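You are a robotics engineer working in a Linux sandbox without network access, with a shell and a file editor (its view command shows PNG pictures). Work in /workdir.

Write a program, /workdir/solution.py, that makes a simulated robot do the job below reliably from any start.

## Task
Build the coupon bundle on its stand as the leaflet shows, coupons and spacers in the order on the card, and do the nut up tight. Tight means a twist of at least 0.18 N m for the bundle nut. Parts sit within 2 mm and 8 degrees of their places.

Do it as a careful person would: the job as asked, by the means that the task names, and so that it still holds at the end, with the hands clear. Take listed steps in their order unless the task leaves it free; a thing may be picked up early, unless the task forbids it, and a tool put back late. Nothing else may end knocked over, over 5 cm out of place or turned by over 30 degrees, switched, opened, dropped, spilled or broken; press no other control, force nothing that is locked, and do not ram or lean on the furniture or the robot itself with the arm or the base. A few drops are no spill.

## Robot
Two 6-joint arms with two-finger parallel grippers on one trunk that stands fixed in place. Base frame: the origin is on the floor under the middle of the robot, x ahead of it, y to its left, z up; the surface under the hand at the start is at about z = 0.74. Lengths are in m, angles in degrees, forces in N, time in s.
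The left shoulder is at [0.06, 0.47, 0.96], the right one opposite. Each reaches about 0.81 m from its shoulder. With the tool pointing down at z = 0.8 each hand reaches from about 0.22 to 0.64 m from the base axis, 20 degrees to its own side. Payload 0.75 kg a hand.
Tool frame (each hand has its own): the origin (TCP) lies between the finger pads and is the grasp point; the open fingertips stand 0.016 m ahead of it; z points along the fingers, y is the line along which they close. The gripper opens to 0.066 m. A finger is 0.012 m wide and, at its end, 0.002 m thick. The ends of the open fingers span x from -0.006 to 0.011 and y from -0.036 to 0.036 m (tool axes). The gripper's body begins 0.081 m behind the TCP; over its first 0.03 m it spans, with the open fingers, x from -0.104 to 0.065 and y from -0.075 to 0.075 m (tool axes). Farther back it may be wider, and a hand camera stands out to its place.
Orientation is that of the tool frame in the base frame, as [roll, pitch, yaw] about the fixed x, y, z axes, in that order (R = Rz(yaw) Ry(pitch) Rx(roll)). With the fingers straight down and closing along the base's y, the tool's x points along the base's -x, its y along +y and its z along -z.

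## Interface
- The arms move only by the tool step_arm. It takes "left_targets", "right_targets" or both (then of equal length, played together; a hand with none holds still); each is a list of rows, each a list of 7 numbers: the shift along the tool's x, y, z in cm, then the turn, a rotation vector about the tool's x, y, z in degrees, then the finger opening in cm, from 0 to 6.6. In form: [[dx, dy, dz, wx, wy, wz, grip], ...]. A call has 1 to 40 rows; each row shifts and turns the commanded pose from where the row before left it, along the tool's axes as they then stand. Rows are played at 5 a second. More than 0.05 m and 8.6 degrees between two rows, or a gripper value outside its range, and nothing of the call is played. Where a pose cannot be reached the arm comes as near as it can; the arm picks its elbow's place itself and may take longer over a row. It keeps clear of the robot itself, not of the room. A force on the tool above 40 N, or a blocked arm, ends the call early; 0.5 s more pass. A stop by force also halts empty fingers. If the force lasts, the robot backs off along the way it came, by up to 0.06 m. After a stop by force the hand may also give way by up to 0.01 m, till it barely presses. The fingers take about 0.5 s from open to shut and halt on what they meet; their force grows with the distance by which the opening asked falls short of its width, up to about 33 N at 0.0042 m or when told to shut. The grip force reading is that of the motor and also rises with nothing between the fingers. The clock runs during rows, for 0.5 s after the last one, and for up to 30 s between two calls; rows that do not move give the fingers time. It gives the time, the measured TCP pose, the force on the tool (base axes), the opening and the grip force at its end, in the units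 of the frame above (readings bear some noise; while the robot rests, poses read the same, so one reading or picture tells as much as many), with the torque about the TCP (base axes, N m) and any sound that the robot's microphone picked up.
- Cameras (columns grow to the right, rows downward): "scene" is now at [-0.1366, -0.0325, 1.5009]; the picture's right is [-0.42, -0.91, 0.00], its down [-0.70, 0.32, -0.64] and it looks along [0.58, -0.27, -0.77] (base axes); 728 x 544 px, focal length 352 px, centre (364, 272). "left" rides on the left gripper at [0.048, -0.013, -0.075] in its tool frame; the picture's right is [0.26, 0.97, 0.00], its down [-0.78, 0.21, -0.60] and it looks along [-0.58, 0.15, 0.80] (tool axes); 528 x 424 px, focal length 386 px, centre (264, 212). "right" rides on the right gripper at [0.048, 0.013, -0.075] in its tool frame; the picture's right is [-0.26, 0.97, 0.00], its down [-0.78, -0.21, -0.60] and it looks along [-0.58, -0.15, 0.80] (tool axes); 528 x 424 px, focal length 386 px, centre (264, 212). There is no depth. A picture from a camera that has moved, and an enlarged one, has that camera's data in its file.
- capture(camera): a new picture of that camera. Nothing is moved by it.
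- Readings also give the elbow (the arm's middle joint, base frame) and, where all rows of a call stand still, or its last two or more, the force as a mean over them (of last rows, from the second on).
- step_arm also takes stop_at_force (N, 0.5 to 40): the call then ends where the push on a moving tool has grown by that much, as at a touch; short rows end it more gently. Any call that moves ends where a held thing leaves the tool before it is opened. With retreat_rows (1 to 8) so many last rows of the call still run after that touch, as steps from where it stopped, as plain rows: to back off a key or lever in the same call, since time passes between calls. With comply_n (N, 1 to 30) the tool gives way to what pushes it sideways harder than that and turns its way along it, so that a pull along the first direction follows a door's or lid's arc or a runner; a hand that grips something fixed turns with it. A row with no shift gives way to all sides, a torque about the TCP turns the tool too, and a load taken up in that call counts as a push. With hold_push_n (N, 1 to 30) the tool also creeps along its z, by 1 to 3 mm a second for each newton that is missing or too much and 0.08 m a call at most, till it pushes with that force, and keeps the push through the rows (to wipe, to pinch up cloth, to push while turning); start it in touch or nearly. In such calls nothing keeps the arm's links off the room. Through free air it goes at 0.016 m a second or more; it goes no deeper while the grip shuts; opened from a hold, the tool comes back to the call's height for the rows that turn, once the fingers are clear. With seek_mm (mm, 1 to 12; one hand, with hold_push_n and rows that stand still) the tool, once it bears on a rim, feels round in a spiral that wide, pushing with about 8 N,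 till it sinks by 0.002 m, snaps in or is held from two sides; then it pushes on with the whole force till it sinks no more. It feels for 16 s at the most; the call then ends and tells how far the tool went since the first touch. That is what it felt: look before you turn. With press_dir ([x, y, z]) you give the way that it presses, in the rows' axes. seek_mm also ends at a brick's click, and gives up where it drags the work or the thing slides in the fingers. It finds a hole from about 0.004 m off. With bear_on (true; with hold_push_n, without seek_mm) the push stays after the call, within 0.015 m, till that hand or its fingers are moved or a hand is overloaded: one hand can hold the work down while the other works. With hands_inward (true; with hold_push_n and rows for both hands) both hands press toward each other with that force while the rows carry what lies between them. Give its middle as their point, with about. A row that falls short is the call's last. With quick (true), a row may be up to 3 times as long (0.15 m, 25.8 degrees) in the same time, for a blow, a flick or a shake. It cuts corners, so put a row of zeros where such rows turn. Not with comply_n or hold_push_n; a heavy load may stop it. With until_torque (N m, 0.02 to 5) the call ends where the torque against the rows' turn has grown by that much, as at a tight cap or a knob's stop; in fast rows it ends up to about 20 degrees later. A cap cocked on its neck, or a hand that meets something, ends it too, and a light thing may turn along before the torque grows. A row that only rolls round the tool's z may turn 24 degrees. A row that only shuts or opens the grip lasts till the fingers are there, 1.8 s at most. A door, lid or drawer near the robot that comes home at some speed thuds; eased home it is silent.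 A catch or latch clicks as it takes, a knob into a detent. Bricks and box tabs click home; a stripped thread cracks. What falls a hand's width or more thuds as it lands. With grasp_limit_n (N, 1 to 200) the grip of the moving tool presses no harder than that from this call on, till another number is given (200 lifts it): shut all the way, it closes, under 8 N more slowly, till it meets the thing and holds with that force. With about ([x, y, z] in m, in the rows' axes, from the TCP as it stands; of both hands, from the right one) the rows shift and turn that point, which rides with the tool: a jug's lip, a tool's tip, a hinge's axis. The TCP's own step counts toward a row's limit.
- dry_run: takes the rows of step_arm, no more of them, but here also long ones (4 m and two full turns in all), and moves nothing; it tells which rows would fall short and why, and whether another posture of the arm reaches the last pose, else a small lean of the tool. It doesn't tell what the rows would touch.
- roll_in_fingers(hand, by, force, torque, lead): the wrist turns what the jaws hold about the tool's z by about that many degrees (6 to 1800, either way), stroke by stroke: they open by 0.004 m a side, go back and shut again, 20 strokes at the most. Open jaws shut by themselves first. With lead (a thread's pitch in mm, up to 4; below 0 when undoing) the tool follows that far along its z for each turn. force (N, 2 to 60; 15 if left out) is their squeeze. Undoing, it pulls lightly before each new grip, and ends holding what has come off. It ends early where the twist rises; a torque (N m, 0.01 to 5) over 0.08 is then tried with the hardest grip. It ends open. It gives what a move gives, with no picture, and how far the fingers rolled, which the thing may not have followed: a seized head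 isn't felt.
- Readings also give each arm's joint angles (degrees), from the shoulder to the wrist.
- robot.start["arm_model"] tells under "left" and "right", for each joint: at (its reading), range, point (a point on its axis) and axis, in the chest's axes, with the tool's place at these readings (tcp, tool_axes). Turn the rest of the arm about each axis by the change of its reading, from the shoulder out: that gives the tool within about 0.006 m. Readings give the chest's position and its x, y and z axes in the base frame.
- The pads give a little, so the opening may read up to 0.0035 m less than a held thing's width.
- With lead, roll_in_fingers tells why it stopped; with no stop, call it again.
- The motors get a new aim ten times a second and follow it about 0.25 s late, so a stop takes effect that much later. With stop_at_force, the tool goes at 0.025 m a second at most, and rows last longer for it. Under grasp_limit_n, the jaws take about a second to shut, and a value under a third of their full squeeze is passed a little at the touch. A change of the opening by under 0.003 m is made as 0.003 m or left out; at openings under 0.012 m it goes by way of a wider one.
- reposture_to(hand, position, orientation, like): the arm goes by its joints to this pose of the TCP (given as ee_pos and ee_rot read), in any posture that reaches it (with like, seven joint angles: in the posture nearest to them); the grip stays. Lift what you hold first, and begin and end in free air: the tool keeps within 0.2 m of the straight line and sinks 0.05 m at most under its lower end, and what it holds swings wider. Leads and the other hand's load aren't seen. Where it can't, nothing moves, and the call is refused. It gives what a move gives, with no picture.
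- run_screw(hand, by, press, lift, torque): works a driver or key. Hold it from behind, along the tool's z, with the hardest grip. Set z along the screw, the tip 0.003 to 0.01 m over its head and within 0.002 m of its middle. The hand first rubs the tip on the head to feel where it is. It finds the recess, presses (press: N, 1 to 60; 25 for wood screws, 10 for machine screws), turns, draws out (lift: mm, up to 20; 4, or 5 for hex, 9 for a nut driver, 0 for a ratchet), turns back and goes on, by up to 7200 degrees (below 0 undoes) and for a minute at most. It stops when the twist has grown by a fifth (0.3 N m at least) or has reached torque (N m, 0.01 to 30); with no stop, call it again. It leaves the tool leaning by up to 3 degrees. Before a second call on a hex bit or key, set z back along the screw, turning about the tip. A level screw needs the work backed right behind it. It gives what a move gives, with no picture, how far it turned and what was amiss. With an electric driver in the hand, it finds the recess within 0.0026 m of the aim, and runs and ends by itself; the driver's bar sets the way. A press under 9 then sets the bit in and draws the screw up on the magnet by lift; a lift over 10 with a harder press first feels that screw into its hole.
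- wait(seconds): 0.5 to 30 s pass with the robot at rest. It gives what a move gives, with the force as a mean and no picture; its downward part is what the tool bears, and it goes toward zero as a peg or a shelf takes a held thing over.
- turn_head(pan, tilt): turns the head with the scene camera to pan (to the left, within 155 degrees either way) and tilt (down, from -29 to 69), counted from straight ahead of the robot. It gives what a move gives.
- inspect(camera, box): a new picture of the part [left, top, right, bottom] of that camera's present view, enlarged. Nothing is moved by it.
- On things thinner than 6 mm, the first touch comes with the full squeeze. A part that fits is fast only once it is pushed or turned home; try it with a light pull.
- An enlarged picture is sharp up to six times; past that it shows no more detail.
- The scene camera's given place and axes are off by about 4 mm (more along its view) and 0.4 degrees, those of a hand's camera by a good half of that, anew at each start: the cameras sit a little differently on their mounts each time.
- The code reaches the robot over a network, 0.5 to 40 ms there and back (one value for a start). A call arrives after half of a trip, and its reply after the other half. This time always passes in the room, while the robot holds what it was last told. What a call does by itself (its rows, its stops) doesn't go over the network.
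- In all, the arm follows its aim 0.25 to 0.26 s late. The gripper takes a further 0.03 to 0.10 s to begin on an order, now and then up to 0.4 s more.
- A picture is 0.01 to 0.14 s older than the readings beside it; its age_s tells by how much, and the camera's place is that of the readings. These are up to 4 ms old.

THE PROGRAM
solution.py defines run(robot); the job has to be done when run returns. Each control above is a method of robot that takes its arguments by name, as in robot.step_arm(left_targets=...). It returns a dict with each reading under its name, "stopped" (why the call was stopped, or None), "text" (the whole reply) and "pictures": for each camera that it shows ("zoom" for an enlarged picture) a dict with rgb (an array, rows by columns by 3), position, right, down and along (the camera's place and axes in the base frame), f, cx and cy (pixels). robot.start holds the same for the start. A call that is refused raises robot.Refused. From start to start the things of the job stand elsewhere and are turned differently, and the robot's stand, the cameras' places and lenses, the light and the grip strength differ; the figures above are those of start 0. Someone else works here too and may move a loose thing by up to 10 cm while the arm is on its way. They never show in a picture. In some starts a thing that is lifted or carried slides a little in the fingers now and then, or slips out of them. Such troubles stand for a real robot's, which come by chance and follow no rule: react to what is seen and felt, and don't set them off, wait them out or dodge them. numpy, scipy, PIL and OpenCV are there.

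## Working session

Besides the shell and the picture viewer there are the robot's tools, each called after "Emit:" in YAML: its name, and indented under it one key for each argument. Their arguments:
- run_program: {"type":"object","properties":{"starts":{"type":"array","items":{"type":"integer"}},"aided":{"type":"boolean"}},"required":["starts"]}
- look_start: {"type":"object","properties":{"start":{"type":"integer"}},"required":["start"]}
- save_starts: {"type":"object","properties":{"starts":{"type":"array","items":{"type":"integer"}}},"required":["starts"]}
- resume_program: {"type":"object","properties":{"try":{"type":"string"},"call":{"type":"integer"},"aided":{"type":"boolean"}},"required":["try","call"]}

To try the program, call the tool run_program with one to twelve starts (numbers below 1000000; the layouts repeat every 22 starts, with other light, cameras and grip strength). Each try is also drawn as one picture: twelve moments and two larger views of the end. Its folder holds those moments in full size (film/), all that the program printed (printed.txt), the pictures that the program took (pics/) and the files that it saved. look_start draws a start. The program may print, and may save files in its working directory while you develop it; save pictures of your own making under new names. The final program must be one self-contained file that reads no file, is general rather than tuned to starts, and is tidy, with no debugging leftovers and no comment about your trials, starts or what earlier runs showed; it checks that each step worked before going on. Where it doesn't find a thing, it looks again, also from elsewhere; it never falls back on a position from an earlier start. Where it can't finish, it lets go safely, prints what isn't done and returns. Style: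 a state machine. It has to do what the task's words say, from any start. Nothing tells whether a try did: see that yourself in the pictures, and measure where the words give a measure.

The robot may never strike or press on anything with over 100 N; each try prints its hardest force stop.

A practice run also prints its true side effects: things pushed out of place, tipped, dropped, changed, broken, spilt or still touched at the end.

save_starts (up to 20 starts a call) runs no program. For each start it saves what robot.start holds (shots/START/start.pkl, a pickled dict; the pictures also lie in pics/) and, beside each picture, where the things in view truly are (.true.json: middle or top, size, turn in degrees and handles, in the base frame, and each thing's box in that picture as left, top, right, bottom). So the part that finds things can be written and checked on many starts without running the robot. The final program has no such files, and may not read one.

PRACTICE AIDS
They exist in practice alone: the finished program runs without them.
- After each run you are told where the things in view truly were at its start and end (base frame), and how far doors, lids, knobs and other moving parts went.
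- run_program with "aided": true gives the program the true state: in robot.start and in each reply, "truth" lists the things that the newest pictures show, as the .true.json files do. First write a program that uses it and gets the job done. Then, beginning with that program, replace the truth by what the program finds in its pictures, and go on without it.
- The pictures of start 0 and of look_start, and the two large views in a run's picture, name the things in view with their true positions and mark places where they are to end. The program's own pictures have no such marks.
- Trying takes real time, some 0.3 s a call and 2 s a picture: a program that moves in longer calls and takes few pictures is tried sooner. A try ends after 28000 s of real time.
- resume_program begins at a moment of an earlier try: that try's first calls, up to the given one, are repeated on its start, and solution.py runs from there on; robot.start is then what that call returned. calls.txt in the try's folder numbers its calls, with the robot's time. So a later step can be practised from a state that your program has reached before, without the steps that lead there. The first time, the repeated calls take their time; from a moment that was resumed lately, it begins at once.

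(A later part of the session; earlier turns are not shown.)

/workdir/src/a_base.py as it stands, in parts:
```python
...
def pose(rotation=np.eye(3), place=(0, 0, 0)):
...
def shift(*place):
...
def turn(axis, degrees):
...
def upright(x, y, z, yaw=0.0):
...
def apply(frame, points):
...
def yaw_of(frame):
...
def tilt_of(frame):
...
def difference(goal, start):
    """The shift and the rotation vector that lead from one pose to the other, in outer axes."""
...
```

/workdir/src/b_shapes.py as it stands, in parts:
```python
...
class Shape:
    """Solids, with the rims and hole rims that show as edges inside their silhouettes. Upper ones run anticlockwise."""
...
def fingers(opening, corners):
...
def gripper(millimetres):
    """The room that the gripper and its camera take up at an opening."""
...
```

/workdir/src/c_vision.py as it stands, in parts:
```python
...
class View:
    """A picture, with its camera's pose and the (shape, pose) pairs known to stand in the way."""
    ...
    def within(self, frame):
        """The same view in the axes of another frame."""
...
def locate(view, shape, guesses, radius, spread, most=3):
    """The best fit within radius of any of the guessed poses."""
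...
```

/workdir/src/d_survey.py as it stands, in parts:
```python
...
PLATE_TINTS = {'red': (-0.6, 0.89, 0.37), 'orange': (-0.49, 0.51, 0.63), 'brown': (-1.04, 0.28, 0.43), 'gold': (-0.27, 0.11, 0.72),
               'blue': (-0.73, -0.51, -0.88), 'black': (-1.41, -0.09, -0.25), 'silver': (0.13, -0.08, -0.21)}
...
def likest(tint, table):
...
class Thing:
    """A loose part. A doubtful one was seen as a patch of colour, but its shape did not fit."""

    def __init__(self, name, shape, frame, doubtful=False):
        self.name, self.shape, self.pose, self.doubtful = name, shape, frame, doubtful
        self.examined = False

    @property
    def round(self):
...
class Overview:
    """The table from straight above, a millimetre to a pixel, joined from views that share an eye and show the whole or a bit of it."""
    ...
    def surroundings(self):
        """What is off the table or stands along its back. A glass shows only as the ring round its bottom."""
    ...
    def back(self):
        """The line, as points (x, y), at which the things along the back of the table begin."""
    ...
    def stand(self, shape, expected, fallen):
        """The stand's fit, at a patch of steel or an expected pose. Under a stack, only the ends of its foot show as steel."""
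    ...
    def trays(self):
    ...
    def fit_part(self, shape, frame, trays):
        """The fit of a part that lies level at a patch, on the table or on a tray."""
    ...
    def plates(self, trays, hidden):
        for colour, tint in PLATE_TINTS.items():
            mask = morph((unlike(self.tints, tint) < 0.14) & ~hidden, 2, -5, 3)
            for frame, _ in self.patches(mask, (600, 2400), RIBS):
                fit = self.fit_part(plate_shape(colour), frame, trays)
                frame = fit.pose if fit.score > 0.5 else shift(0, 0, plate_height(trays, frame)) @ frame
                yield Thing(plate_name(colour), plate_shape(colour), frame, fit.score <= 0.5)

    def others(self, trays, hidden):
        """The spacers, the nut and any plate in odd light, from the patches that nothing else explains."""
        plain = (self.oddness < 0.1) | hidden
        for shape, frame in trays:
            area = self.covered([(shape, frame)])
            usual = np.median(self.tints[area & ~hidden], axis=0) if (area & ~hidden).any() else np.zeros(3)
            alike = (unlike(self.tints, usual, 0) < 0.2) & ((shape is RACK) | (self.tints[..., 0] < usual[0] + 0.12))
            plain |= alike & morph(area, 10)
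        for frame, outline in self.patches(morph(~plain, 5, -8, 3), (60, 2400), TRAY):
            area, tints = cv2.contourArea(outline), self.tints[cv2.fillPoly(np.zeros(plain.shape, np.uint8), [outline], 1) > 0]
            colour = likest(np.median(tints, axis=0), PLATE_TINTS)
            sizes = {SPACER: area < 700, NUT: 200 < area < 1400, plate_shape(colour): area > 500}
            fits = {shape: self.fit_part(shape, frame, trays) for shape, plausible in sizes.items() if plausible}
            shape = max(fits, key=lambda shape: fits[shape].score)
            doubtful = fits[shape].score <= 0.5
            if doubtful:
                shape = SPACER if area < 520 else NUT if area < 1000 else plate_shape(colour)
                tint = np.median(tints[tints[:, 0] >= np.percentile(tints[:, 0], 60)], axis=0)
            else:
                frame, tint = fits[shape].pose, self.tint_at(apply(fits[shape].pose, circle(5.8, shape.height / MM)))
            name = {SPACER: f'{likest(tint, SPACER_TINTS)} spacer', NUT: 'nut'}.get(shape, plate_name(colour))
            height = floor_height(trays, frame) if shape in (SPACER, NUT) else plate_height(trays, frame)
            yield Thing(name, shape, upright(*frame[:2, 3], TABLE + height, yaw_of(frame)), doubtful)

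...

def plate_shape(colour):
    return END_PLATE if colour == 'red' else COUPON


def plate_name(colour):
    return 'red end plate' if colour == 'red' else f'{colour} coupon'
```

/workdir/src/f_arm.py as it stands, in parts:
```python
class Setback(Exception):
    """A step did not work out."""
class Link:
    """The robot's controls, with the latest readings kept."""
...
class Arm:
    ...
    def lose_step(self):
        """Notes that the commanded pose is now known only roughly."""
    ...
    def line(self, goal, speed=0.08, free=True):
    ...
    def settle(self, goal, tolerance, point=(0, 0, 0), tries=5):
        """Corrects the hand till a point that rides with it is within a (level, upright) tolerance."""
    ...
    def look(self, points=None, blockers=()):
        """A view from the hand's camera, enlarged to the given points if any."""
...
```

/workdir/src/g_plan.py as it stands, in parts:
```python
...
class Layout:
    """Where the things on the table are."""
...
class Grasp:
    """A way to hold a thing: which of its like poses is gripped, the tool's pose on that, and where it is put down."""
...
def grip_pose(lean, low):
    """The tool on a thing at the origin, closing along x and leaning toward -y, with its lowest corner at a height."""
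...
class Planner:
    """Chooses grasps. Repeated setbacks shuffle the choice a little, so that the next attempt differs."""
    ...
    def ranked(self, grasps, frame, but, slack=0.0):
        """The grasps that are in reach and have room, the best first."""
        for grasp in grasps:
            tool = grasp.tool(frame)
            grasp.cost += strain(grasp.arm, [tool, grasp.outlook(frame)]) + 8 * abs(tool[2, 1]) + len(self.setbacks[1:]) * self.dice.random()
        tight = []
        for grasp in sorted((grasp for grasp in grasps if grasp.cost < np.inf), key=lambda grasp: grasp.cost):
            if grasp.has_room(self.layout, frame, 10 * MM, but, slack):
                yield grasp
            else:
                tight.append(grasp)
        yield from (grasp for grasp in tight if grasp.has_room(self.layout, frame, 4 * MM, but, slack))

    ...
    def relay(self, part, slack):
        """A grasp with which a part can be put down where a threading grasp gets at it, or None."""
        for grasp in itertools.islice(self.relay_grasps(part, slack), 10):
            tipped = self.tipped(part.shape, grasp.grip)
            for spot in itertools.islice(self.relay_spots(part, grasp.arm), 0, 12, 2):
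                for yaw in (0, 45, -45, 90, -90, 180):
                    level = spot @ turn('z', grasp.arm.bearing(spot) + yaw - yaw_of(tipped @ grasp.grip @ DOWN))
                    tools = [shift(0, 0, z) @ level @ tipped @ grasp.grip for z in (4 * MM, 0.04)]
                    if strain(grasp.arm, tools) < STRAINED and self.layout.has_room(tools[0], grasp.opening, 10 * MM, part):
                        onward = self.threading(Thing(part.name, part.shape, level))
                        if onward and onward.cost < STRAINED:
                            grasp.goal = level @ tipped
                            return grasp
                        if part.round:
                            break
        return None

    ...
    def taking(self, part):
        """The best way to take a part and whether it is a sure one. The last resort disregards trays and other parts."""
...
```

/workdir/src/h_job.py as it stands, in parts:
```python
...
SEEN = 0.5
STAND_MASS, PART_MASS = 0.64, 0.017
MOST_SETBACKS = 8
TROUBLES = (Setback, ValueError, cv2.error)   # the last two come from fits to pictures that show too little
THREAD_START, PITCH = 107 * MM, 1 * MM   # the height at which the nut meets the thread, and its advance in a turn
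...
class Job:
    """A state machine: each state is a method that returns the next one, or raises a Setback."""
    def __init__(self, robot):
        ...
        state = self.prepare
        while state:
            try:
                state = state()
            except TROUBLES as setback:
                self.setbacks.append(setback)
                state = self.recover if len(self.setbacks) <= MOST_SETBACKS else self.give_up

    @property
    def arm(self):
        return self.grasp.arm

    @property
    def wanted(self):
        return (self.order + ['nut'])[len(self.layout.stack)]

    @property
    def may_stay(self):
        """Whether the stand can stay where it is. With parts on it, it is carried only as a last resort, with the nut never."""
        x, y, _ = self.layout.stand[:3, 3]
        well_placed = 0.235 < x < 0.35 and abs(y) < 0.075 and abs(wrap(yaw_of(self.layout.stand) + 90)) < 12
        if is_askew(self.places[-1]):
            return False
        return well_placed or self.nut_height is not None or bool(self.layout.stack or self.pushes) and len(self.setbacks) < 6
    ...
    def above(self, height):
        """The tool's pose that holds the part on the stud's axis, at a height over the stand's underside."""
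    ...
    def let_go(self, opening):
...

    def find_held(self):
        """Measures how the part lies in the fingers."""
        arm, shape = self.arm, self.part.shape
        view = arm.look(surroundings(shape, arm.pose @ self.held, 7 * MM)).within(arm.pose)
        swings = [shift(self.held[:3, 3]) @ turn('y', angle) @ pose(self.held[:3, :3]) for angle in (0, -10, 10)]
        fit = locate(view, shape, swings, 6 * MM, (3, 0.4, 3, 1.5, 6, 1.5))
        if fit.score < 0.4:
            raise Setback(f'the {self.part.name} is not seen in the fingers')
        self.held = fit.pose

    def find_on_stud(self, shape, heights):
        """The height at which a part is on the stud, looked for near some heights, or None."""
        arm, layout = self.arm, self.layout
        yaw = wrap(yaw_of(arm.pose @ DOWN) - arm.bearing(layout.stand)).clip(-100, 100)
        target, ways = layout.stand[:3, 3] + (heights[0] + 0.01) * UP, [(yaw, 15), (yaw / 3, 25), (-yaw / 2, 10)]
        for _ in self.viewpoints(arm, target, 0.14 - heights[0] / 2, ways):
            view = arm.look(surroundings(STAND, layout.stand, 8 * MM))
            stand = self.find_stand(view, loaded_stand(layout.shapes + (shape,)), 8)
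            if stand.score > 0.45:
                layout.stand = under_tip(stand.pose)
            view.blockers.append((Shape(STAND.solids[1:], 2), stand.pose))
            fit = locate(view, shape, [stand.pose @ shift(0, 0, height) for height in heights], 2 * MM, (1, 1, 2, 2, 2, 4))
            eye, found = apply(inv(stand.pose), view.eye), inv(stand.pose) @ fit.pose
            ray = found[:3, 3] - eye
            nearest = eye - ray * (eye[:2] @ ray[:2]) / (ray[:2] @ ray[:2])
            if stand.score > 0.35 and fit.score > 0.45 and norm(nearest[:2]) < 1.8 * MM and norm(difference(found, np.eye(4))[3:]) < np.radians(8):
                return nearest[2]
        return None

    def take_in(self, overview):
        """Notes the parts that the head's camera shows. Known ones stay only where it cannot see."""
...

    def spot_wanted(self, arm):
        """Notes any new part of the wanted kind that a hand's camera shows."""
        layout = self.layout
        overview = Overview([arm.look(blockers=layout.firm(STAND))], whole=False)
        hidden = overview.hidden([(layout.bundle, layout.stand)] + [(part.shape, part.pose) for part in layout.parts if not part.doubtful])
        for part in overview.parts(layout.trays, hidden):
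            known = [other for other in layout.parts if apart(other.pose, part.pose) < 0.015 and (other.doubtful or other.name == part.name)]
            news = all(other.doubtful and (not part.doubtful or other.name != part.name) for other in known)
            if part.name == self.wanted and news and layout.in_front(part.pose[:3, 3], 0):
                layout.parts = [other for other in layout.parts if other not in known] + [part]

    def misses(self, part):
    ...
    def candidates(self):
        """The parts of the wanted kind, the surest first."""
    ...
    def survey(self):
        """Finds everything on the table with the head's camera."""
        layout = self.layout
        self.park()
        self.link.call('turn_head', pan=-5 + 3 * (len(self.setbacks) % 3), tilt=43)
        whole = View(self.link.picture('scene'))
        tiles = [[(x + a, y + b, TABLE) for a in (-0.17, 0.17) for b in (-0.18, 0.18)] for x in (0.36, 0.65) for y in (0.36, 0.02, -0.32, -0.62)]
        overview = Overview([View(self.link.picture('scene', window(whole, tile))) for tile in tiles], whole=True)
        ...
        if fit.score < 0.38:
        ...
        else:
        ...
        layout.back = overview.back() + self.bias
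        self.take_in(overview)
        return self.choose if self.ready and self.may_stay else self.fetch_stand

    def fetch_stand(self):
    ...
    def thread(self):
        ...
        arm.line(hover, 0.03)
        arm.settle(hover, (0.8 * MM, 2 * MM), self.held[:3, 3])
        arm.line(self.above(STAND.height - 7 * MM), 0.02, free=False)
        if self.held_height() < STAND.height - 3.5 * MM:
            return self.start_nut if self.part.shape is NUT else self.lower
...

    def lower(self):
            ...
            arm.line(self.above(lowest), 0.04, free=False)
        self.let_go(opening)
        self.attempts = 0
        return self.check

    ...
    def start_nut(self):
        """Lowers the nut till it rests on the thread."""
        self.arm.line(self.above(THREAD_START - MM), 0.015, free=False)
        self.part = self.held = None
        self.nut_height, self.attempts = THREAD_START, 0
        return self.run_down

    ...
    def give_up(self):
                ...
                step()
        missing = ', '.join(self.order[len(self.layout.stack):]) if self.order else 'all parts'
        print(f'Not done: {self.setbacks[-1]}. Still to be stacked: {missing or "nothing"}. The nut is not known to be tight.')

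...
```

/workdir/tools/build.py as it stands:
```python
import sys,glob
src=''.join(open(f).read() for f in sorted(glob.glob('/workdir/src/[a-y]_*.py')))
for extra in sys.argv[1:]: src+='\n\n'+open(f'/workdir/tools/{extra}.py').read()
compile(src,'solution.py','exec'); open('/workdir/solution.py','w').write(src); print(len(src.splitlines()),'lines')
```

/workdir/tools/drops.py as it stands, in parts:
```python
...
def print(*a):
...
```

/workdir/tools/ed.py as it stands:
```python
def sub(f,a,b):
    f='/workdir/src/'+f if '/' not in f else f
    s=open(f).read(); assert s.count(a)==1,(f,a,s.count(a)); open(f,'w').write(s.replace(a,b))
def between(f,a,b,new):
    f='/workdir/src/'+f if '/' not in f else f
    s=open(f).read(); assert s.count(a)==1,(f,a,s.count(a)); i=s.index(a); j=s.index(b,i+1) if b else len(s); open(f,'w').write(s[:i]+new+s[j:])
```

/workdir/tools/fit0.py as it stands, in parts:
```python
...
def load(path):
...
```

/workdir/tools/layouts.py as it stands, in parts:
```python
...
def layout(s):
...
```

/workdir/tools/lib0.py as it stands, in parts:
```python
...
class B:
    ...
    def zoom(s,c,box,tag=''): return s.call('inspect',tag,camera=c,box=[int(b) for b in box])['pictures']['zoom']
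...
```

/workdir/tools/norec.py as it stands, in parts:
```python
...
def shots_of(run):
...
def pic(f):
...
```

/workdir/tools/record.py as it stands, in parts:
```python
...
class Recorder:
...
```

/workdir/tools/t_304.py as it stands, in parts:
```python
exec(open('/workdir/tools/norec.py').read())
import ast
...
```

Emit:
resume_program:
  try: "040_start304"
  call: 424
  aided: true

```text
start 304: the program ran to its end; ended at 753 s after 3 calls; force stops 0; side effects: cb stand is still touched; cb grey is still touched; picture: runs/041_start304/film.png
truly, at the start (base frame, m): coupon stand middle [0.553, -0.196, 0.798], turned -47.0 degrees; end plate middle [0.51, -0.034, 0.756], turned -4.0 degrees; plastic spacer middle [0.688, -0.274, 0.744], turned 131.0 degrees; copper coupon middle [0.433, 0.015, 0.756], turned -3.0 degrees; bronze coupon middle [0.518, 0.098, 0.756], turned -1.0 degrees; brass spacer middle [0.65, -0.251, 0.744], turned -134.0 degrees; brass coupon middle [0.436, 0.059, 0.756], turned -4.0 degrees; plastic spacer middle [0.511, -0.429, 0.75], turned -124.0 degrees; blued steel coupon middle [0.513, 0.01, 0.756], turned -2.0 degrees; steel spacer middle [0.284, -0.403, 0.744], turned -69.0 degrees; cast iron coupon middle [0.43, -0.029, 0.756], turned -5.0 degrees; steel spacer middle [0.368, -0.356, 0.744], turned -106.0 degrees; aluminium coupon middle [0.516, 0.054, 0.756], turned -3.0 degrees; plastic spacer middle [0.518, -0.116, 0.744], turned -35.0 degrees; end plate middle [0.438, 0.103, 0.756], turned -2.0 degrees; bundle nut middle [0.382, -0.181, 0.747], turned 130.0 degrees
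truly, at the end (base frame, m): coupon stand middle [0.292, 0.003, 0.798], turned -90.0 degrees; end plate middle [0.51, -0.034, 0.756], turned -4.0 degrees; copper coupon middle [0.292, 0.003, 0.771], turned 90.0 degrees; bronze coupon middle [0.292, 0.003, 0.782], turned 90.0 degrees; brass coupon middle [0.292, 0.003, 0.793], turned 90.0 degrees; blued steel coupon middle [0.292, 0.003, 0.804], turned 91.0 degrees; steel spacer middle [0.285, 0.0, 0.84], turned -94.0 degrees; cast iron coupon middle [0.292, 0.003, 0.816], turned -90.0 degrees; steel spacer middle [0.292, 0.003, 0.81], turned -125.0 degrees; aluminium coupon middle [0.516, 0.054, 0.756], turned -3.0 degrees; end plate middle [0.292, 0.003, 0.76], turned 91.0 degrees; bundle nut middle [0.382, -0.181, 0.747], turned 130.0 degrees; ribbed board middle [0.474, 0.034, 0.747], turned -93.0 degrees; order card middle [0.704, 0.126, 0.873], turned -91.0 degrees
time: 753.4
left_ee_pos: [0.2507, 0.5547, 1.0552]
left_ee_rot: [178.5, 1.9, -179.9]
left_contact_force: [0.0, 0.5, -0.2]
left_moment: [-0.02, -0.03, -0.01]
left_gripper_width: 0.0658
left_grasp_force: 0.0
left_joint angles: [-23.4, -30.2, 0.0, 119.1, -0.6, 88.8, -23.3]
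left_elbow: [-0.0311, 0.4309, 
start {'right_ee_pos': [0.2858, 0.0018, 0.8453], 'right_ee_rot': [-179.4, 11.7, -178.9], 'right_contact_force': [-1.1, 1.3, 0.6], 'right_moment': [-0.05, 0.04, 0.04], 'right_gripper_width': 0.013, 'right_grasp_force': 26.8, 'right_joint angles': [68.6, 38.2, 0.0, 75.0, -12.3, 63.4, 72.7]} None
{'name': 'coupon stand', 'centre': [0.292, 0.003, 0.798], 'size': [0.084, 0.056, 0.116], 'yaw': -90.0, 'tilt': 0, 'foot_top_z': [0.74, 0.856]}
{'name': 'steel spacer', 'centre': [0.285, 0.0, 0.84], 'size': [0.015, 0.015, 0.008], 'yaw': -94.0, 'tilt': 88, 'foot_top_z': [0.83, 0.85]}
{'name': 'steel spacer', 'centre': [0.292, 0.003, 0.81], 'size': [0.015, 0.015, 0.008], 'yaw': -125.0, 'tilt': 0, 'foot_top_z': [0.806, 0.814]}
{'name': 'coupon stand', 'centre': [0.292, 0.003, 0.798], 'size': [0.084, 0.056, 0.116], 'yaw': -90.0, 'tilt': 0, 'foot_top_z': [0.74, 0.856]}
{'name': 'steel spacer', 'centre': [0.285, 0.0, 0.84], 'size': [0.015, 0.015, 0.008], 'yaw': -94.0, 'tilt': 88, 'foot_top_z': [0.83, 0.85]}
{'name': 'steel spacer', 'centre': [0.292, 0.003, 0.81], 'size': [0.015, 0.015, 0.008], 'yaw': -125.0, 'tilt': 0, 'foot_top_z': [0.806, 0.814]}
```

```bash
cd /workdir; cp final_040.py solution.py; ls runs/041_start304/pics; python3 - <<'E'
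import glob,cv2,numpy as np
fs=sorted(glob.glob('/workdir/runs/041_start304/pics/*.png'))
fs=[f for f in fs if 'scene' not in f and 'left' not in f][-2:]
print(fs); cv2.imwrite('/workdir/view/a.png',np.hstack([(255*(cv2.resize(cv2.imread(f),(700,562))/255.)**.7).astype(np.uint8) for f in fs]))
E
```

```text
472_right.json
472_right.png
473_zoom.json
473_zoom.png
474_scene.json
474_scene.png
['/workdir/runs/041_start304/pics/472_right.png', '/workdir/runs/041_start304/pics/473_zoom.png']
```

View /workdir/view/a.png

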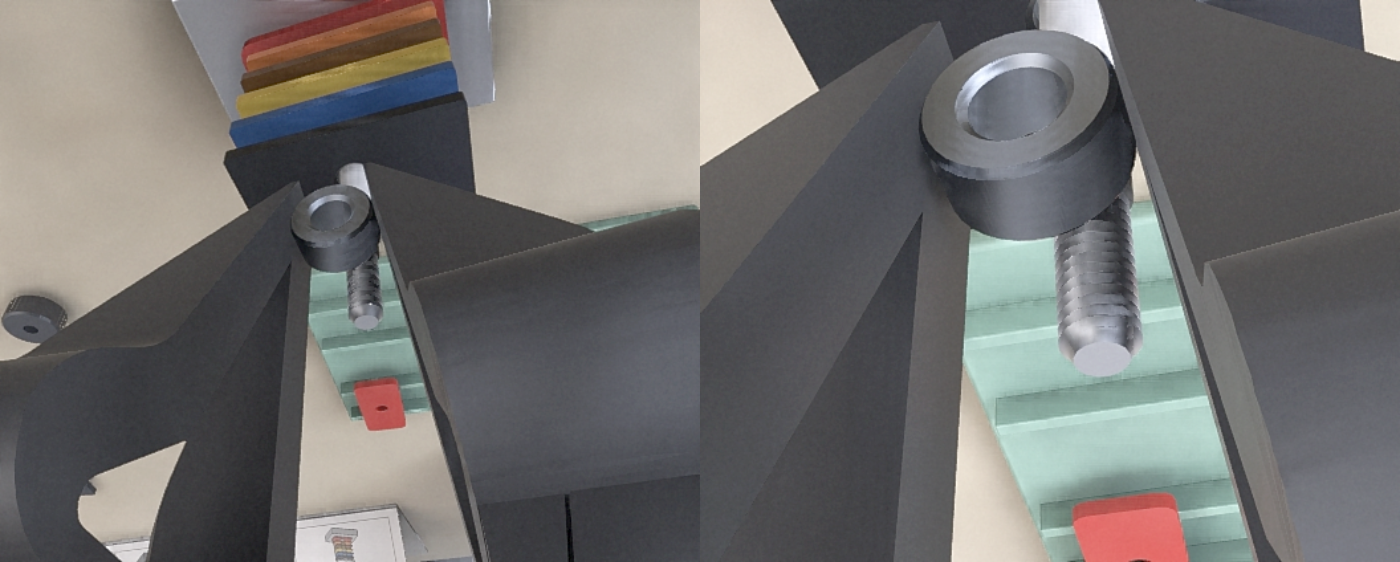

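```bash
cd /workdir; python3 - <<'E'
exec(open('tools/ed.py').read())
# one way from a name to a shape
sub('d_survey.py','''def plate_shape(colour):
    return END_PLATE if colour == 'red' else COUPON


def plate_name(colour):
    return 'red end plate' if colour == 'red' else f'{colour} coupon'
''','''def plate_name(colour):
    return 'red end plate' if colour == 'red' else f'{colour} coupon'


def shape_of(name):
    return {'plate': END_PLATE, 'coupon': COUPON, 'spacer': SPACER, 'nut': NUT}[name.split()[-1]]
''')
sub('d_survey.py','''    def __init__(self, name, shape, frame, doubtful=False):
        self.name, self.shape, self.pose, self.doubtful = name, shape, frame, doubtful
        self.examined = False
''','''    def __init__(self, name, frame, doubtful=False):
        self.name, self.pose, self.doubtful = name, frame, doubtful
        self.examined = False

    @property
    def shape(self):
        return shape_of(self.name)
''')
sub('d_survey.py','''                fit = self.fit_part(plate_shape(colour), frame, trays)
''','''                fit = self.fit_part(shape_of(plate_name(colour)), frame, trays)
''')
sub('d_survey.py','Thing(plate_name(colour), plate_shape(colour), frame,','Thing(plate_name(colour), frame,')
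sub('d_survey.py','''            colour = likest(np.median(tints, axis=0), PLATE_TINTS)
            sizes = {SPACER: area < 700, NUT: 200 < area < 1400, plate_shape(colour): area > 500}
''','''            as_plate = plate_name(likest(np.median(tints, axis=0), PLATE_TINTS))
            sizes = {SPACER: area < 700, NUT: 200 < area < 1400, shape_of(as_plate): area > 500}
''')
sub('d_survey.py','else plate_shape(colour)','else shape_of(as_plate)')
sub('d_survey.py',".get(shape, plate_name(colour))",".get(shape, as_plate)")
sub('d_survey.py','Thing(name, shape, upright','Thing(name, upright')
sub('g_plan.py','Thing(part.name, part.shape, level)','Thing(part.name, level)')
sub('g_plan.py','len(self.setbacks[1:])','len(self.setbacks[1:7])')
sub('h_job.py','MOST_SETBACKS = 8','MOST_SETBACKS = 12')
sub('h_job.py','''    @property
    def wanted(self):
        return (self.order + ['nut'])[len(self.layout.stack)]
''','''    @property
    def to_come(self):
        return (self.order + ['nut'])[len(self.layout.stack):]

    @property
    def wanted(self):
        return self.to_come[0]
''')
between('h_job.py','    def find_held(self):','    def find_on_stud','''    def fit_held(self, view, swings):
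        """Fits the part in the fingers, near some angles by which it may have swung between them."""
        middle = shift(apply(self.held, self.part.shape.height / 2 * UP))
        guesses = [middle @ turn('y', angle) @ inv(middle) @ self.held for angle in swings]
        return locate(view.within(self.arm.pose), self.part.shape, guesses, 6 * MM, (3, 0.4, 3, 1.5, 6, 1.5))

    def find_held(self):
        """Measures how the part lies in the fingers."""
        fit = self.fit_held(self.arm.look(surroundings(self.part.shape, self.arm.pose @ self.held, 7 * MM)), (0, -10, 10))
        if fit.score < 0.4:
            raise Setback(f'the {self.part.name} is not seen in the fingers')
        self.held = fit.pose

    def confirm_threaded(self):
        """Looks before letting go: a part that swings in the fingers lets the stud pass beside its hole."""
        arm, stud = self.arm, (Shape(STAND.solids[1:3], 2), self.layout.stand)
        view = arm.look(surroundings(self.part.shape, arm.pose @ self.held, 9 * MM), [stud])
        level, swung = (self.fit_held(view, swings) for swings in ((0, -10, 10), range(-105, 106, 14)))
        if swung.score > max(level.score + 0.08, 0.4) and 35 < tilt_of(arm.pose @ swung.pose) < 145:
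            self.held = swung.pose
            raise Setback(f'the {self.part.name} has swung off the stud')

''')
sub('h_job.py','''    def spot_wanted(self, arm):''','''    def rename_surplus(self):
        """Where no part is surely the wanted one, it may be a doubtful part of a kind of which there are enough."""
        if all(part.doubtful for part in self.candidates()):
            sure = [part.name for part in self.layout.parts if not part.doubtful]
            for part in self.layout.parts:
                if part.doubtful and sure.count(part.name) >= self.to_come.count(part.name) and not self.misses(part):
                    part.name = self.wanted

    def spot_wanted(self, arm):''')
sub('h_job.py','''        self.take_in(overview)
''','''        self.take_in(overview)
        self.rename_surplus()
''')
sub('h_job.py','''        arm.settle(hover, (0.8 * MM, 2 * MM), self.held[:3, 3])
        arm.line(self.above(STAND.height - 7 * MM), 0.02, free=False)
''','''        if any(arm.settle(hover, tolerance, self.held[:3, 3]) for tolerance in ((0.8 * MM, 2 * MM), (1.2 * MM, 3 * MM))):
            arm.line(self.above(STAND.height - 7 * MM), 0.02, free=False)
''')
sub('h_job.py','''        self.let_go(opening)
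        self.attempts = 0
''','''        self.confirm_threaded()
        self.let_go(opening)
        self.attempts = 0
''')
sub('h_job.py','''        self.arm.line(self.above(THREAD_START - MM), 0.015, free=False)
''','''        self.arm.line(self.above(THREAD_START - MM), 0.015, free=False)
        self.confirm_threaded()
''')
sub('h_job.py','''        missing = ', '.join(self.order[len(self.layout.stack):]) if self.order else 'all parts'
''','''        missing = ', '.join(self.to_come[:-1]) if self.order else 'all parts'
''')
E
grep -n "plate_shape\|Thing(" src/*.py; grep -ln "plate_shape\|Thing(" tools/*.py
cat > tools/t_swung.py <<'E'
exec(open('/workdir/tools/norec.py').read())
import time
def nominal(side):
    s=1 if side=='left' else -1
    return pose(Rotation.from_matrix(np.array([[0.26*s,0.97,0],[-0.78,0.21*s,-0.6],[-0.58,0.15*s,0.8]]).T).as_matrix(),(0.048,-0.013*s,-0.075))
S=shots_of('040_start304'); mount=shift(0,1.4*MM,0.2*MM)@nominal('right')
hand=Shape(gripper(13).solids[:2],2.0)
def fit(view,held,swings):
    middle=shift(apply(held,4*MM*UP)); return locate(view,SPACER,[middle@turn('y',a)@inv(middle)@held for a in swings],6*MM,(3,.4,3,1.5,6,1.5))
held=inv(grip_pose(14,MM))
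f=fit(View(pic(S[414]),mount,[(hand,np.eye(4))]),held,(0,-10,10)); print(f.score,difference(f.pose,held)*np.repeat([1000,57.3],3)); held=f.pose
for name,p in (('before',S[414]),('after','/workdir/runs/041_start304/pics/473_zoom.png')):
    v=View(pic(p),mount,[(hand,np.eye(4))]); t=time.time()
    for sw in ((0,-10,10),range(-105,106,14)):
        f=fit(v,held,sw); print(name,round(f.score,2),f.count,difference(f.pose,held)*np.repeat([1000,57.3],3),round(time.time()-t,1))
E
python3 tools/t_swung.py
```

```text
src/d_survey.py:157:                yield Thing(plate_name(colour), frame, fit.score <= 0.5)
src/d_survey.py:181:            yield Thing(name, upright(*frame[:2, 3], TABLE + height, yaw_of(frame)), doubtful)
src/g_plan.py:218:                        onward = self.threading(Thing(part.name, level))
tools/aided.py
tools/t_plan.py
0.792334073704415 [-2.273 -0.016  1.528 -0.171 -1.727 -0.567]
before 0.8 181 [ 0.    -0.007  0.005 -0.092  0.013 -0.612] 0.8
before 0.8 181 [ 0.003 -0.006  0.001 -0.096  0.015 -0.623] 1.6
after 0.41 162 [ 2.136 -0.895 -1.42   1.766  7.207 -0.404] 0.8
after 0.83 193 [  4.391  -0.08  -16.105  -0.22   92.327  -0.165] 1.5
```

Emit:
save_starts:
  starts: [304]

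```text
shots/304: start.pkl, pics/000_scene.true.json, pics/000_right.true.json, pics/000_left.true.json
```

```bash
cd /workdir; ls shots/304; python3 - <<'E'
import pickle,zlib,base64,numpy as np
s=pickle.load(open('/workdir/shots/304/start.pkl','rb'))
t={k:v for k,v in s.items() if k not in('pictures','truth')}
t['pictures']={c:{**p,'rgb':np.zeros_like(p['rgb'])} for c,p in s['pictures'].items() if c!='scene'}
blob=base64.b64encode(zlib.compress(pickle.dumps(t))).decode()
open('/workdir/tools/_swung.py','w').write(f'''
def run(robot):
    now=dict(robot.start); REC[0]=rec=Recorder(robot); rec.start=pickle.loads(zlib.decompress(base64.b64decode({blob!r})))
    job=Job(rec); job.link.readings=now
    left,right=job.arms
    left.mount=shift(1.2*MM,.5*MM,1.9*MM)@left.mount; right.mount=shift(0,1.4*MM,.2*MM)@right.mount
    for a in job.arms: a.lose_step()
    job.order=['red end plate','white spacer','orange coupon','gold spacer','brown coupon','gold spacer','gold coupon','white spacer','blue coupon','grey spacer','black coupon','grey spacer','silver coupon','white spacer','red end plate']
    L=job.layout; L.stack=[Thing(n,np.eye(4)) for n in job.order[:11]]; L.stand=upright(.292,.003,TABLE,-90); job.places.append(L.stand)
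    L.back=np.array([[.7,-1],[.7,1.]])
    grip=grip_pose(14,MM); job.grasp=Grasp(right,turn('z',yaw_of(right.pose@inv(grip))),grip,29*MM,0); job.held=shift(-2.3*MM,0,1.5*MM)@inv(grip); right.opening=7*MM
    job.part=Thing('grey spacer',upright(.30,-.2,TABLE)); job.part.pose=upright(.34,-.33,TABLE,30)
    def first():
        job.confirm_threaded(); print('no swing seen')
    job.prepare=first
    try: job.run()
    except Exception: print(traceback.format_exc()[-900:])
    print('stack',len(L.stack),[str(s) for s in job.setbacks])
    open('notes.txt','w').write('\\n'.join(NOTES)+'\\n')
    pickle.dump((rec.start,rec.log),open('rec.pkl','wb')); pickle.dump(CHECK,open('check.pkl','wb'))
STOP=13
''')
E
python3 tools/build.py record stop1 _swung
```

```text
pics
start.pkl
2104 lines
```

Emit:
resume_program:
  try: "040_start304"
  call: 424

```text
start 304: the program ran to its end; ended at 1020 s after 104 calls; force stops 0; side effects: none; picture: runs/043_start304/film.png
truly, at the start (base frame, m): coupon stand middle [0.553, -0.196, 0.798], turned -47.0 degrees; end plate middle [0.51, -0.034, 0.756], turned -4.0 degrees; plastic spacer middle [0.688, -0.274, 0.744], turned 131.0 degrees; copper coupon middle [0.433, 0.015, 0.756], turned -3.0 degrees; bronze coupon middle [0.518, 0.098, 0.756], turned -1.0 degrees; brass spacer middle [0.65, -0.251, 0.744], turned -134.0 degrees; brass coupon middle [0.436, 0.059, 0.756], turned -4.0 degrees; plastic spacer middle [0.511, -0.429, 0.75], turned -124.0 degrees; blued steel coupon middle [0.513, 0.01, 0.756], turned -2.0 degrees; steel spacer middle [0.284, -0.403, 0.744], turned -69.0 degrees; cast iron coupon middle [0.43, -0.029, 0.756], turned -5.0 degrees; steel spacer middle [0.368, -0.356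, 0.744], turned -106.0 degrees; aluminium coupon middle [0.516, 0.054, 0.756], turned -3.0 degrees; plastic spacer middle [0.518, -0.116, 0.744], turned -35.0 degrees; end plate middle [0.438, 0.103, 0.756], turned -2.0 degrees; bundle nut middle [0.382, -0.181, 0.747], turned 130.0 degrees
truly, at the end (base frame, m): coupon stand middle [0.292, 0.003, 0.798], turned -90.0 degrees; end plate middle [0.51, -0.034, 0.756], turned -4.0 degrees; copper coupon middle [0.292, 0.003, 0.771], turned 91.0 degrees; bronze coupon middle [0.292, 0.003, 0.782], turned 90.0 degrees; brass coupon middle [0.292, 0.003, 0.793], turned 90.0 degrees; plastic spacer middle [0.511, -0.429, 0.75], turned -124.0 degrees; blued steel coupon middle [0.292, 0.003, 0.804], turned 91.0 degrees; steel spacer middle [0.292, 0.003, 0.821], turned -22.0 degrees; cast iron coupon middle [0.292, 0.003, 0.815], turned -90.0 degrees; aluminium coupon middle [0.292, 0.003, 0.826], turned 91.0 degrees; end plate middle [0.292, 0.003, 0.76], turned 91.0 degrees; bundle nut middle [0.382, -0.181, 0.747], turned 130.0 degrees; ribbed board middle [0.474, 0.034, 0.747], turned -93.0 degrees
stack 13 []
```

```bash
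cd /workdir; grep -v "settle\|find_stand<sight" runs/043_start304/notes.txt | cut -c1-170
```

```text
 753.4 #1    fit fit_held<<genexpr> SPACER 0.32 179 [ 0.8 -1.2  1.   1.7 -3.8 -0.5]
 753.4 #1    fit fit_held<<genexpr> SPACER 0.49 183 [-0.4 -0.9 -6.4 -0.2  4.1 -0.7]
 753.4 #1 recover 
 767.7 #7 survey 
 771.9 #18     6 parts ['white spacer'] stand [0.289, 0.01] -89 bias [0. 0.]
 771.9 #18 fetch_stand 
 771.9 #18    stand [0.289, 0.01] -89 [0. 0. 0. 0. 0. 0.] [0. 0. 0. 0. 0. 0.]
 771.9 #18 meet_stand 
 912.2 #40    stand [0.287, 0.004] -90 [-0.6 -0.5  0.5  0.2  2.3 -1. ] [ 0.5 -0.1  0.2 -0.4  0.3  1.8]
 912.2 #40 choose 
 912.2 #40 examine grey spacer right [0.316, -0.336, 0.74] lean 14 cost 2.4 
 923.5 #42    fit find_part<examine SPACER 0.7 358 [ 1.6  0.1 -0.5  0.1 -0.6  0.3]
 923.5 #42 pick 
 930.1 #46    fingers right 7.0 13.1
 931.4 #47 align 
 938.2 #50    fit fit_held<find_held SPACER 0.8 185 [-2.7 -0.1  1.   0.2 -1.1 -0.3]
 938.2 #51    fit find_stand<align bundle 0.68 287 [ 1.6  0.3 -0.   0.2 -0.2 -0.2]
 938.2 #51 thread 
 947.9 #57    height [  1.4   1.7 115.4   0.3  -0.1   0.1]
 947.9 #57 align 
 950.6 #60    fit fit_held<find_held SPACER 0.78 180 [ 0.4 -0.  -0.5  0.8  3.3  0.1]
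 950.6 #61    fit find_stand<align bundle 0.69 304 [ 0.   0.6 -0.1  0.3 -0.2  0. ]
 950.6 #61 thread 
 958.1 #64    height [ -0.5   1.  108.6   0.2   0.1  -0.2]
 958.1 #64 lower 
 959.9 #65    height [  0.1   0.5 100.1  -0.1  -0.3  -0. ]
 962.1 #67    height [ 0.  -0.4 95.7  0.1 -0.2 -0.2]
 963.8 #69    fit fit_held<<genexpr> SPACER 0.81 122 [ 0.2  0.1 -0.7 -0.1 -0.4 -0. ]
 963.8 #69    fit fit_held<<genexpr> SPACER 0.81 124 [ 0.7  0.1 -0.8 -0.1  6.5 -0. ]
 967.9 #71 check 
 969.6 #73    fit find_stand<find_on_stud bundle 0.61 1104 [-0.   0.5  0.6  0.3 -0.1  0.2]
 969.6 #73    fit find_on_stud<check SPACER 0.8 244 [ 0.2 -0.   0.1 -0.3 -0.8  0.3]
 969.6 #73 choose 
 969.6 #73 examine silver coupon left [0.51, 0.056, 0.754] lean 10 cost 2.4 
 981.0 #76    fit find_part<examine COUPON 0.77 307 [ 0.  -0.2  1.7 -0.6 -0.2 -0. ]
 981.0 #76 pick 
 991.5 #85    fingers left 42.8 49.7
 992.9 #86 align 
 998.9 #89    fit fit_held<find_held COUPON 0.75 270 [-0.2  0.6 -0.4 -0.   0.1 -0. ]
 998.9 #90    fit find_stand<align bundle 0.52 397 [-0.8  1.3  0.2 -0.2  0.  -0. ]
 998.9 #90 thread 
1008.1 #95    height [  0.2  -0.  110.2  -0.    0.1   0.1]
1008.1 #95 lower 
1010.1 #96    height [  0.1  -0.8 100.    0.2  -0.2  -0. ]
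1013.2 #98    height [-0.4  0.3 96.6 -0.4 -0.1 -0.1]
1014.5 #100    fit fit_held<<genexpr> COUPON 0.66 220 [ 1.5 -0.3 -2.8 -0.1  2.5 -0. ]
1014.5 #100    fit fit_held<<genexpr> COUPON 0.66 220 [ 1.4 -0.3 -2.8 -0.  -4.5 -0. ]
1018.2 #102 check 
1020.0 #104    fit find_stand<find_on_stud bundle 0.53 1082 [ 0.6 -1.  -0.2 -0.1 -0.4 -0.2]
1020.0 #104    fit find_on_stud<check COUPON 0.66 230 [ 0.   0.2  0.3 -0.2 -0.3  0.2]
```

```bash
cd /workdir; ls runs/043_start304/pics | head -4; cat >> tools/t_swung.py <<'E'
print('---')
first=sorted(glob.glob('/workdir/runs/043_start304/pics/*zoom.png'))[0]
def fit2(view,held,swings,ups,most=3,spread=(3,.4,3,1.5,6,1.5)):
    middle=shift(apply(held,4*MM*UP)); return locate(view,SPACER,[shift(0,0,-u*MM)@middle@turn('y',a)@inv(middle)@held for a in swings for u in ups],6*MM,spread,most)
for h in (held,shift(-2.3*MM,0,1.5*MM)@inv(grip_pose(14,MM)),shift(1*MM,0,2*MM)@held):
  for p in (first,'/workdir/runs/041_start304/pics/473_zoom.png'):
    v=View(pic(p),mount,[(hand,np.eye(4))]); out=[]
    for sw,ups,most in (((0,-10,10),(0,),3),(range(-105,106,14),(0,),3),((-100,-80,-60,-40,40,60,80,100),(0,10),3),((-100,-80,-60,-40,40,60,80,100),(0,6,12),5),((-90,-65,-40,40,65,90),(0,6,12),3)):
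        t=time.time(); f=fit2(v,h,sw,ups,most); out.append(f'{f.score:.2f}/{np.degrees(norm(difference(f.pose,h)[3:])):.0f}/{time.time()-t:.1f}s')
    print(out)
E
python3 tools/t_swung.py | sed -n '/---/,$p'
```

```text
473_zoom.json
473_zoom.png
482_scene.json
482_scene.png
---
['0.29/9/0.4s', '0.46/85/0.3s', '0.77/92/0.3s', '0.77/92/0.5s', '0.77/88/0.3s']
['0.41/7/0.3s', '0.83/92/0.3s', '0.85/92/0.3s', '0.85/92/0.4s', '0.85/92/0.4s']
['0.29/6/0.4s', '0.45/87/0.3s', '0.77/90/0.3s', '0.77/90/0.5s', '0.77/90/0.5s']
['0.41/6/0.5s', '0.81/89/0.3s', '0.84/90/0.3s', '0.84/90/0.4s', '0.84/90/0.3s']
['0.30/7/0.4s', '0.44/96/0.3s', '0.77/92/0.4s', '0.77/88/0.5s', '0.77/92/0.4s']
['0.42/8/0.4s', '0.46/99/0.3s', '0.85/92/0.3s', '0.85/92/0.4s', '0.85/92/0.3s']
```

```bash
cd /workdir; python3 - <<'E'
exec(open('tools/ed.py').read())
between('h_job.py','    def fit_held(self','    def find_on_stud','''    def fit_held(self, view, swings=(0, -10, 10), slides=(0,)):
        """Fits the part in the fingers, near some angles by which it may have swung and millimetres by which it may have slid up."""
        middle = shift(apply(self.held, self.part.shape.height / 2 * UP))
        guesses = [shift(0, 0, -slide * MM) @ middle @ turn('y', swing) @ inv(middle) @ self.held for swing in swings for slide in slides]
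        return locate(view.within(self.arm.pose), self.part.shape, guesses, 6 * MM, (3, 0.4, 3, 1.5, 6, 1.5))

    def find_held(self):
        """Measures how the part lies in the fingers."""
        fit = self.fit_held(self.arm.look(surroundings(self.part.shape, self.arm.pose @ self.held, 7 * MM)))
        if fit.score < 0.4:
            raise Setback(f'the {self.part.name} is not seen in the fingers')
        self.held = fit.pose

    def confirm_threaded(self):
        """Looks before letting go: a part that swings in the fingers lets the stud pass beside its hole."""
        arm, stud = self.arm, (Shape(STAND.solids[1:3], 2), self.layout.stand)
        view = arm.look(surroundings(self.part.shape, arm.pose @ self.held, 9 * MM), [stud])
        level, swung = self.fit_held(view), self.fit_held(view, (-90, -65, -40, 40, 65, 90), (0, 6, 12))
        if swung.score > max(level.score + 0.1, SEEN) and 35 < tilt_of(arm.pose @ swung.pose) < 145:
            self.held = swung.pose
            raise Setback(f'the {self.part.name} has swung off the stud')

''')
E
cat > tools/t_310b.py <<'E'
exec(open('/workdir/tools/norec.py').read())
S=shots_of('040_start310')
job=Job.__new__(Job); job.layout=L=Layout(); job.bias=np.zeros(2); job.missed=[]
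job.order=['red end plate','white spacer','orange coupon','gold spacer','brown coupon','gold spacer','gold coupon','white spacer','blue coupon','grey spacer','black coupon','grey spacer','silver coupon','white spacer','red end plate']
L.stack=[Thing(n,np.eye(4)) for n in job.order]
ov=Overview([View(pic(S[k])) for k in range(457,465)],whole=True)
L.stand=ov.stand(L.bundle,[upright(.294,0,TABLE,-90)],False).pose; L.trays=ov.trays(); L.back=ov.back()
job.take_in(ov); print([(p.name,p.pose[:2,3]) for p in job.candidates()]); job.rename_surplus(); print([(p.name,p.pose[:2,3]) for p in job.candidates()])
class R: start=pickle.load(open('/workdir/shots/304/start.pkl','rb'))
arms=[Arm(Link(R),s) for s in('left','right')]; P=Planner(arms,L,[1])
for p in job.candidates():
    g,sure=P.taking(p); print(g and (g.arm.side,g.cost,g.goal is not None),sure)
E
python3 tools/t_310b.py; python3 tools/build.py record; cp -r src src_bak_044
```

```text
[]
[('nut', array([ 0.305, -0.085])), ('nut', array([ 0.746, -0.715]))]
('right', np.float64(0.41646791097462593), False) True
('right', np.float64(4.052303224684498), True) True
2073 lines
```

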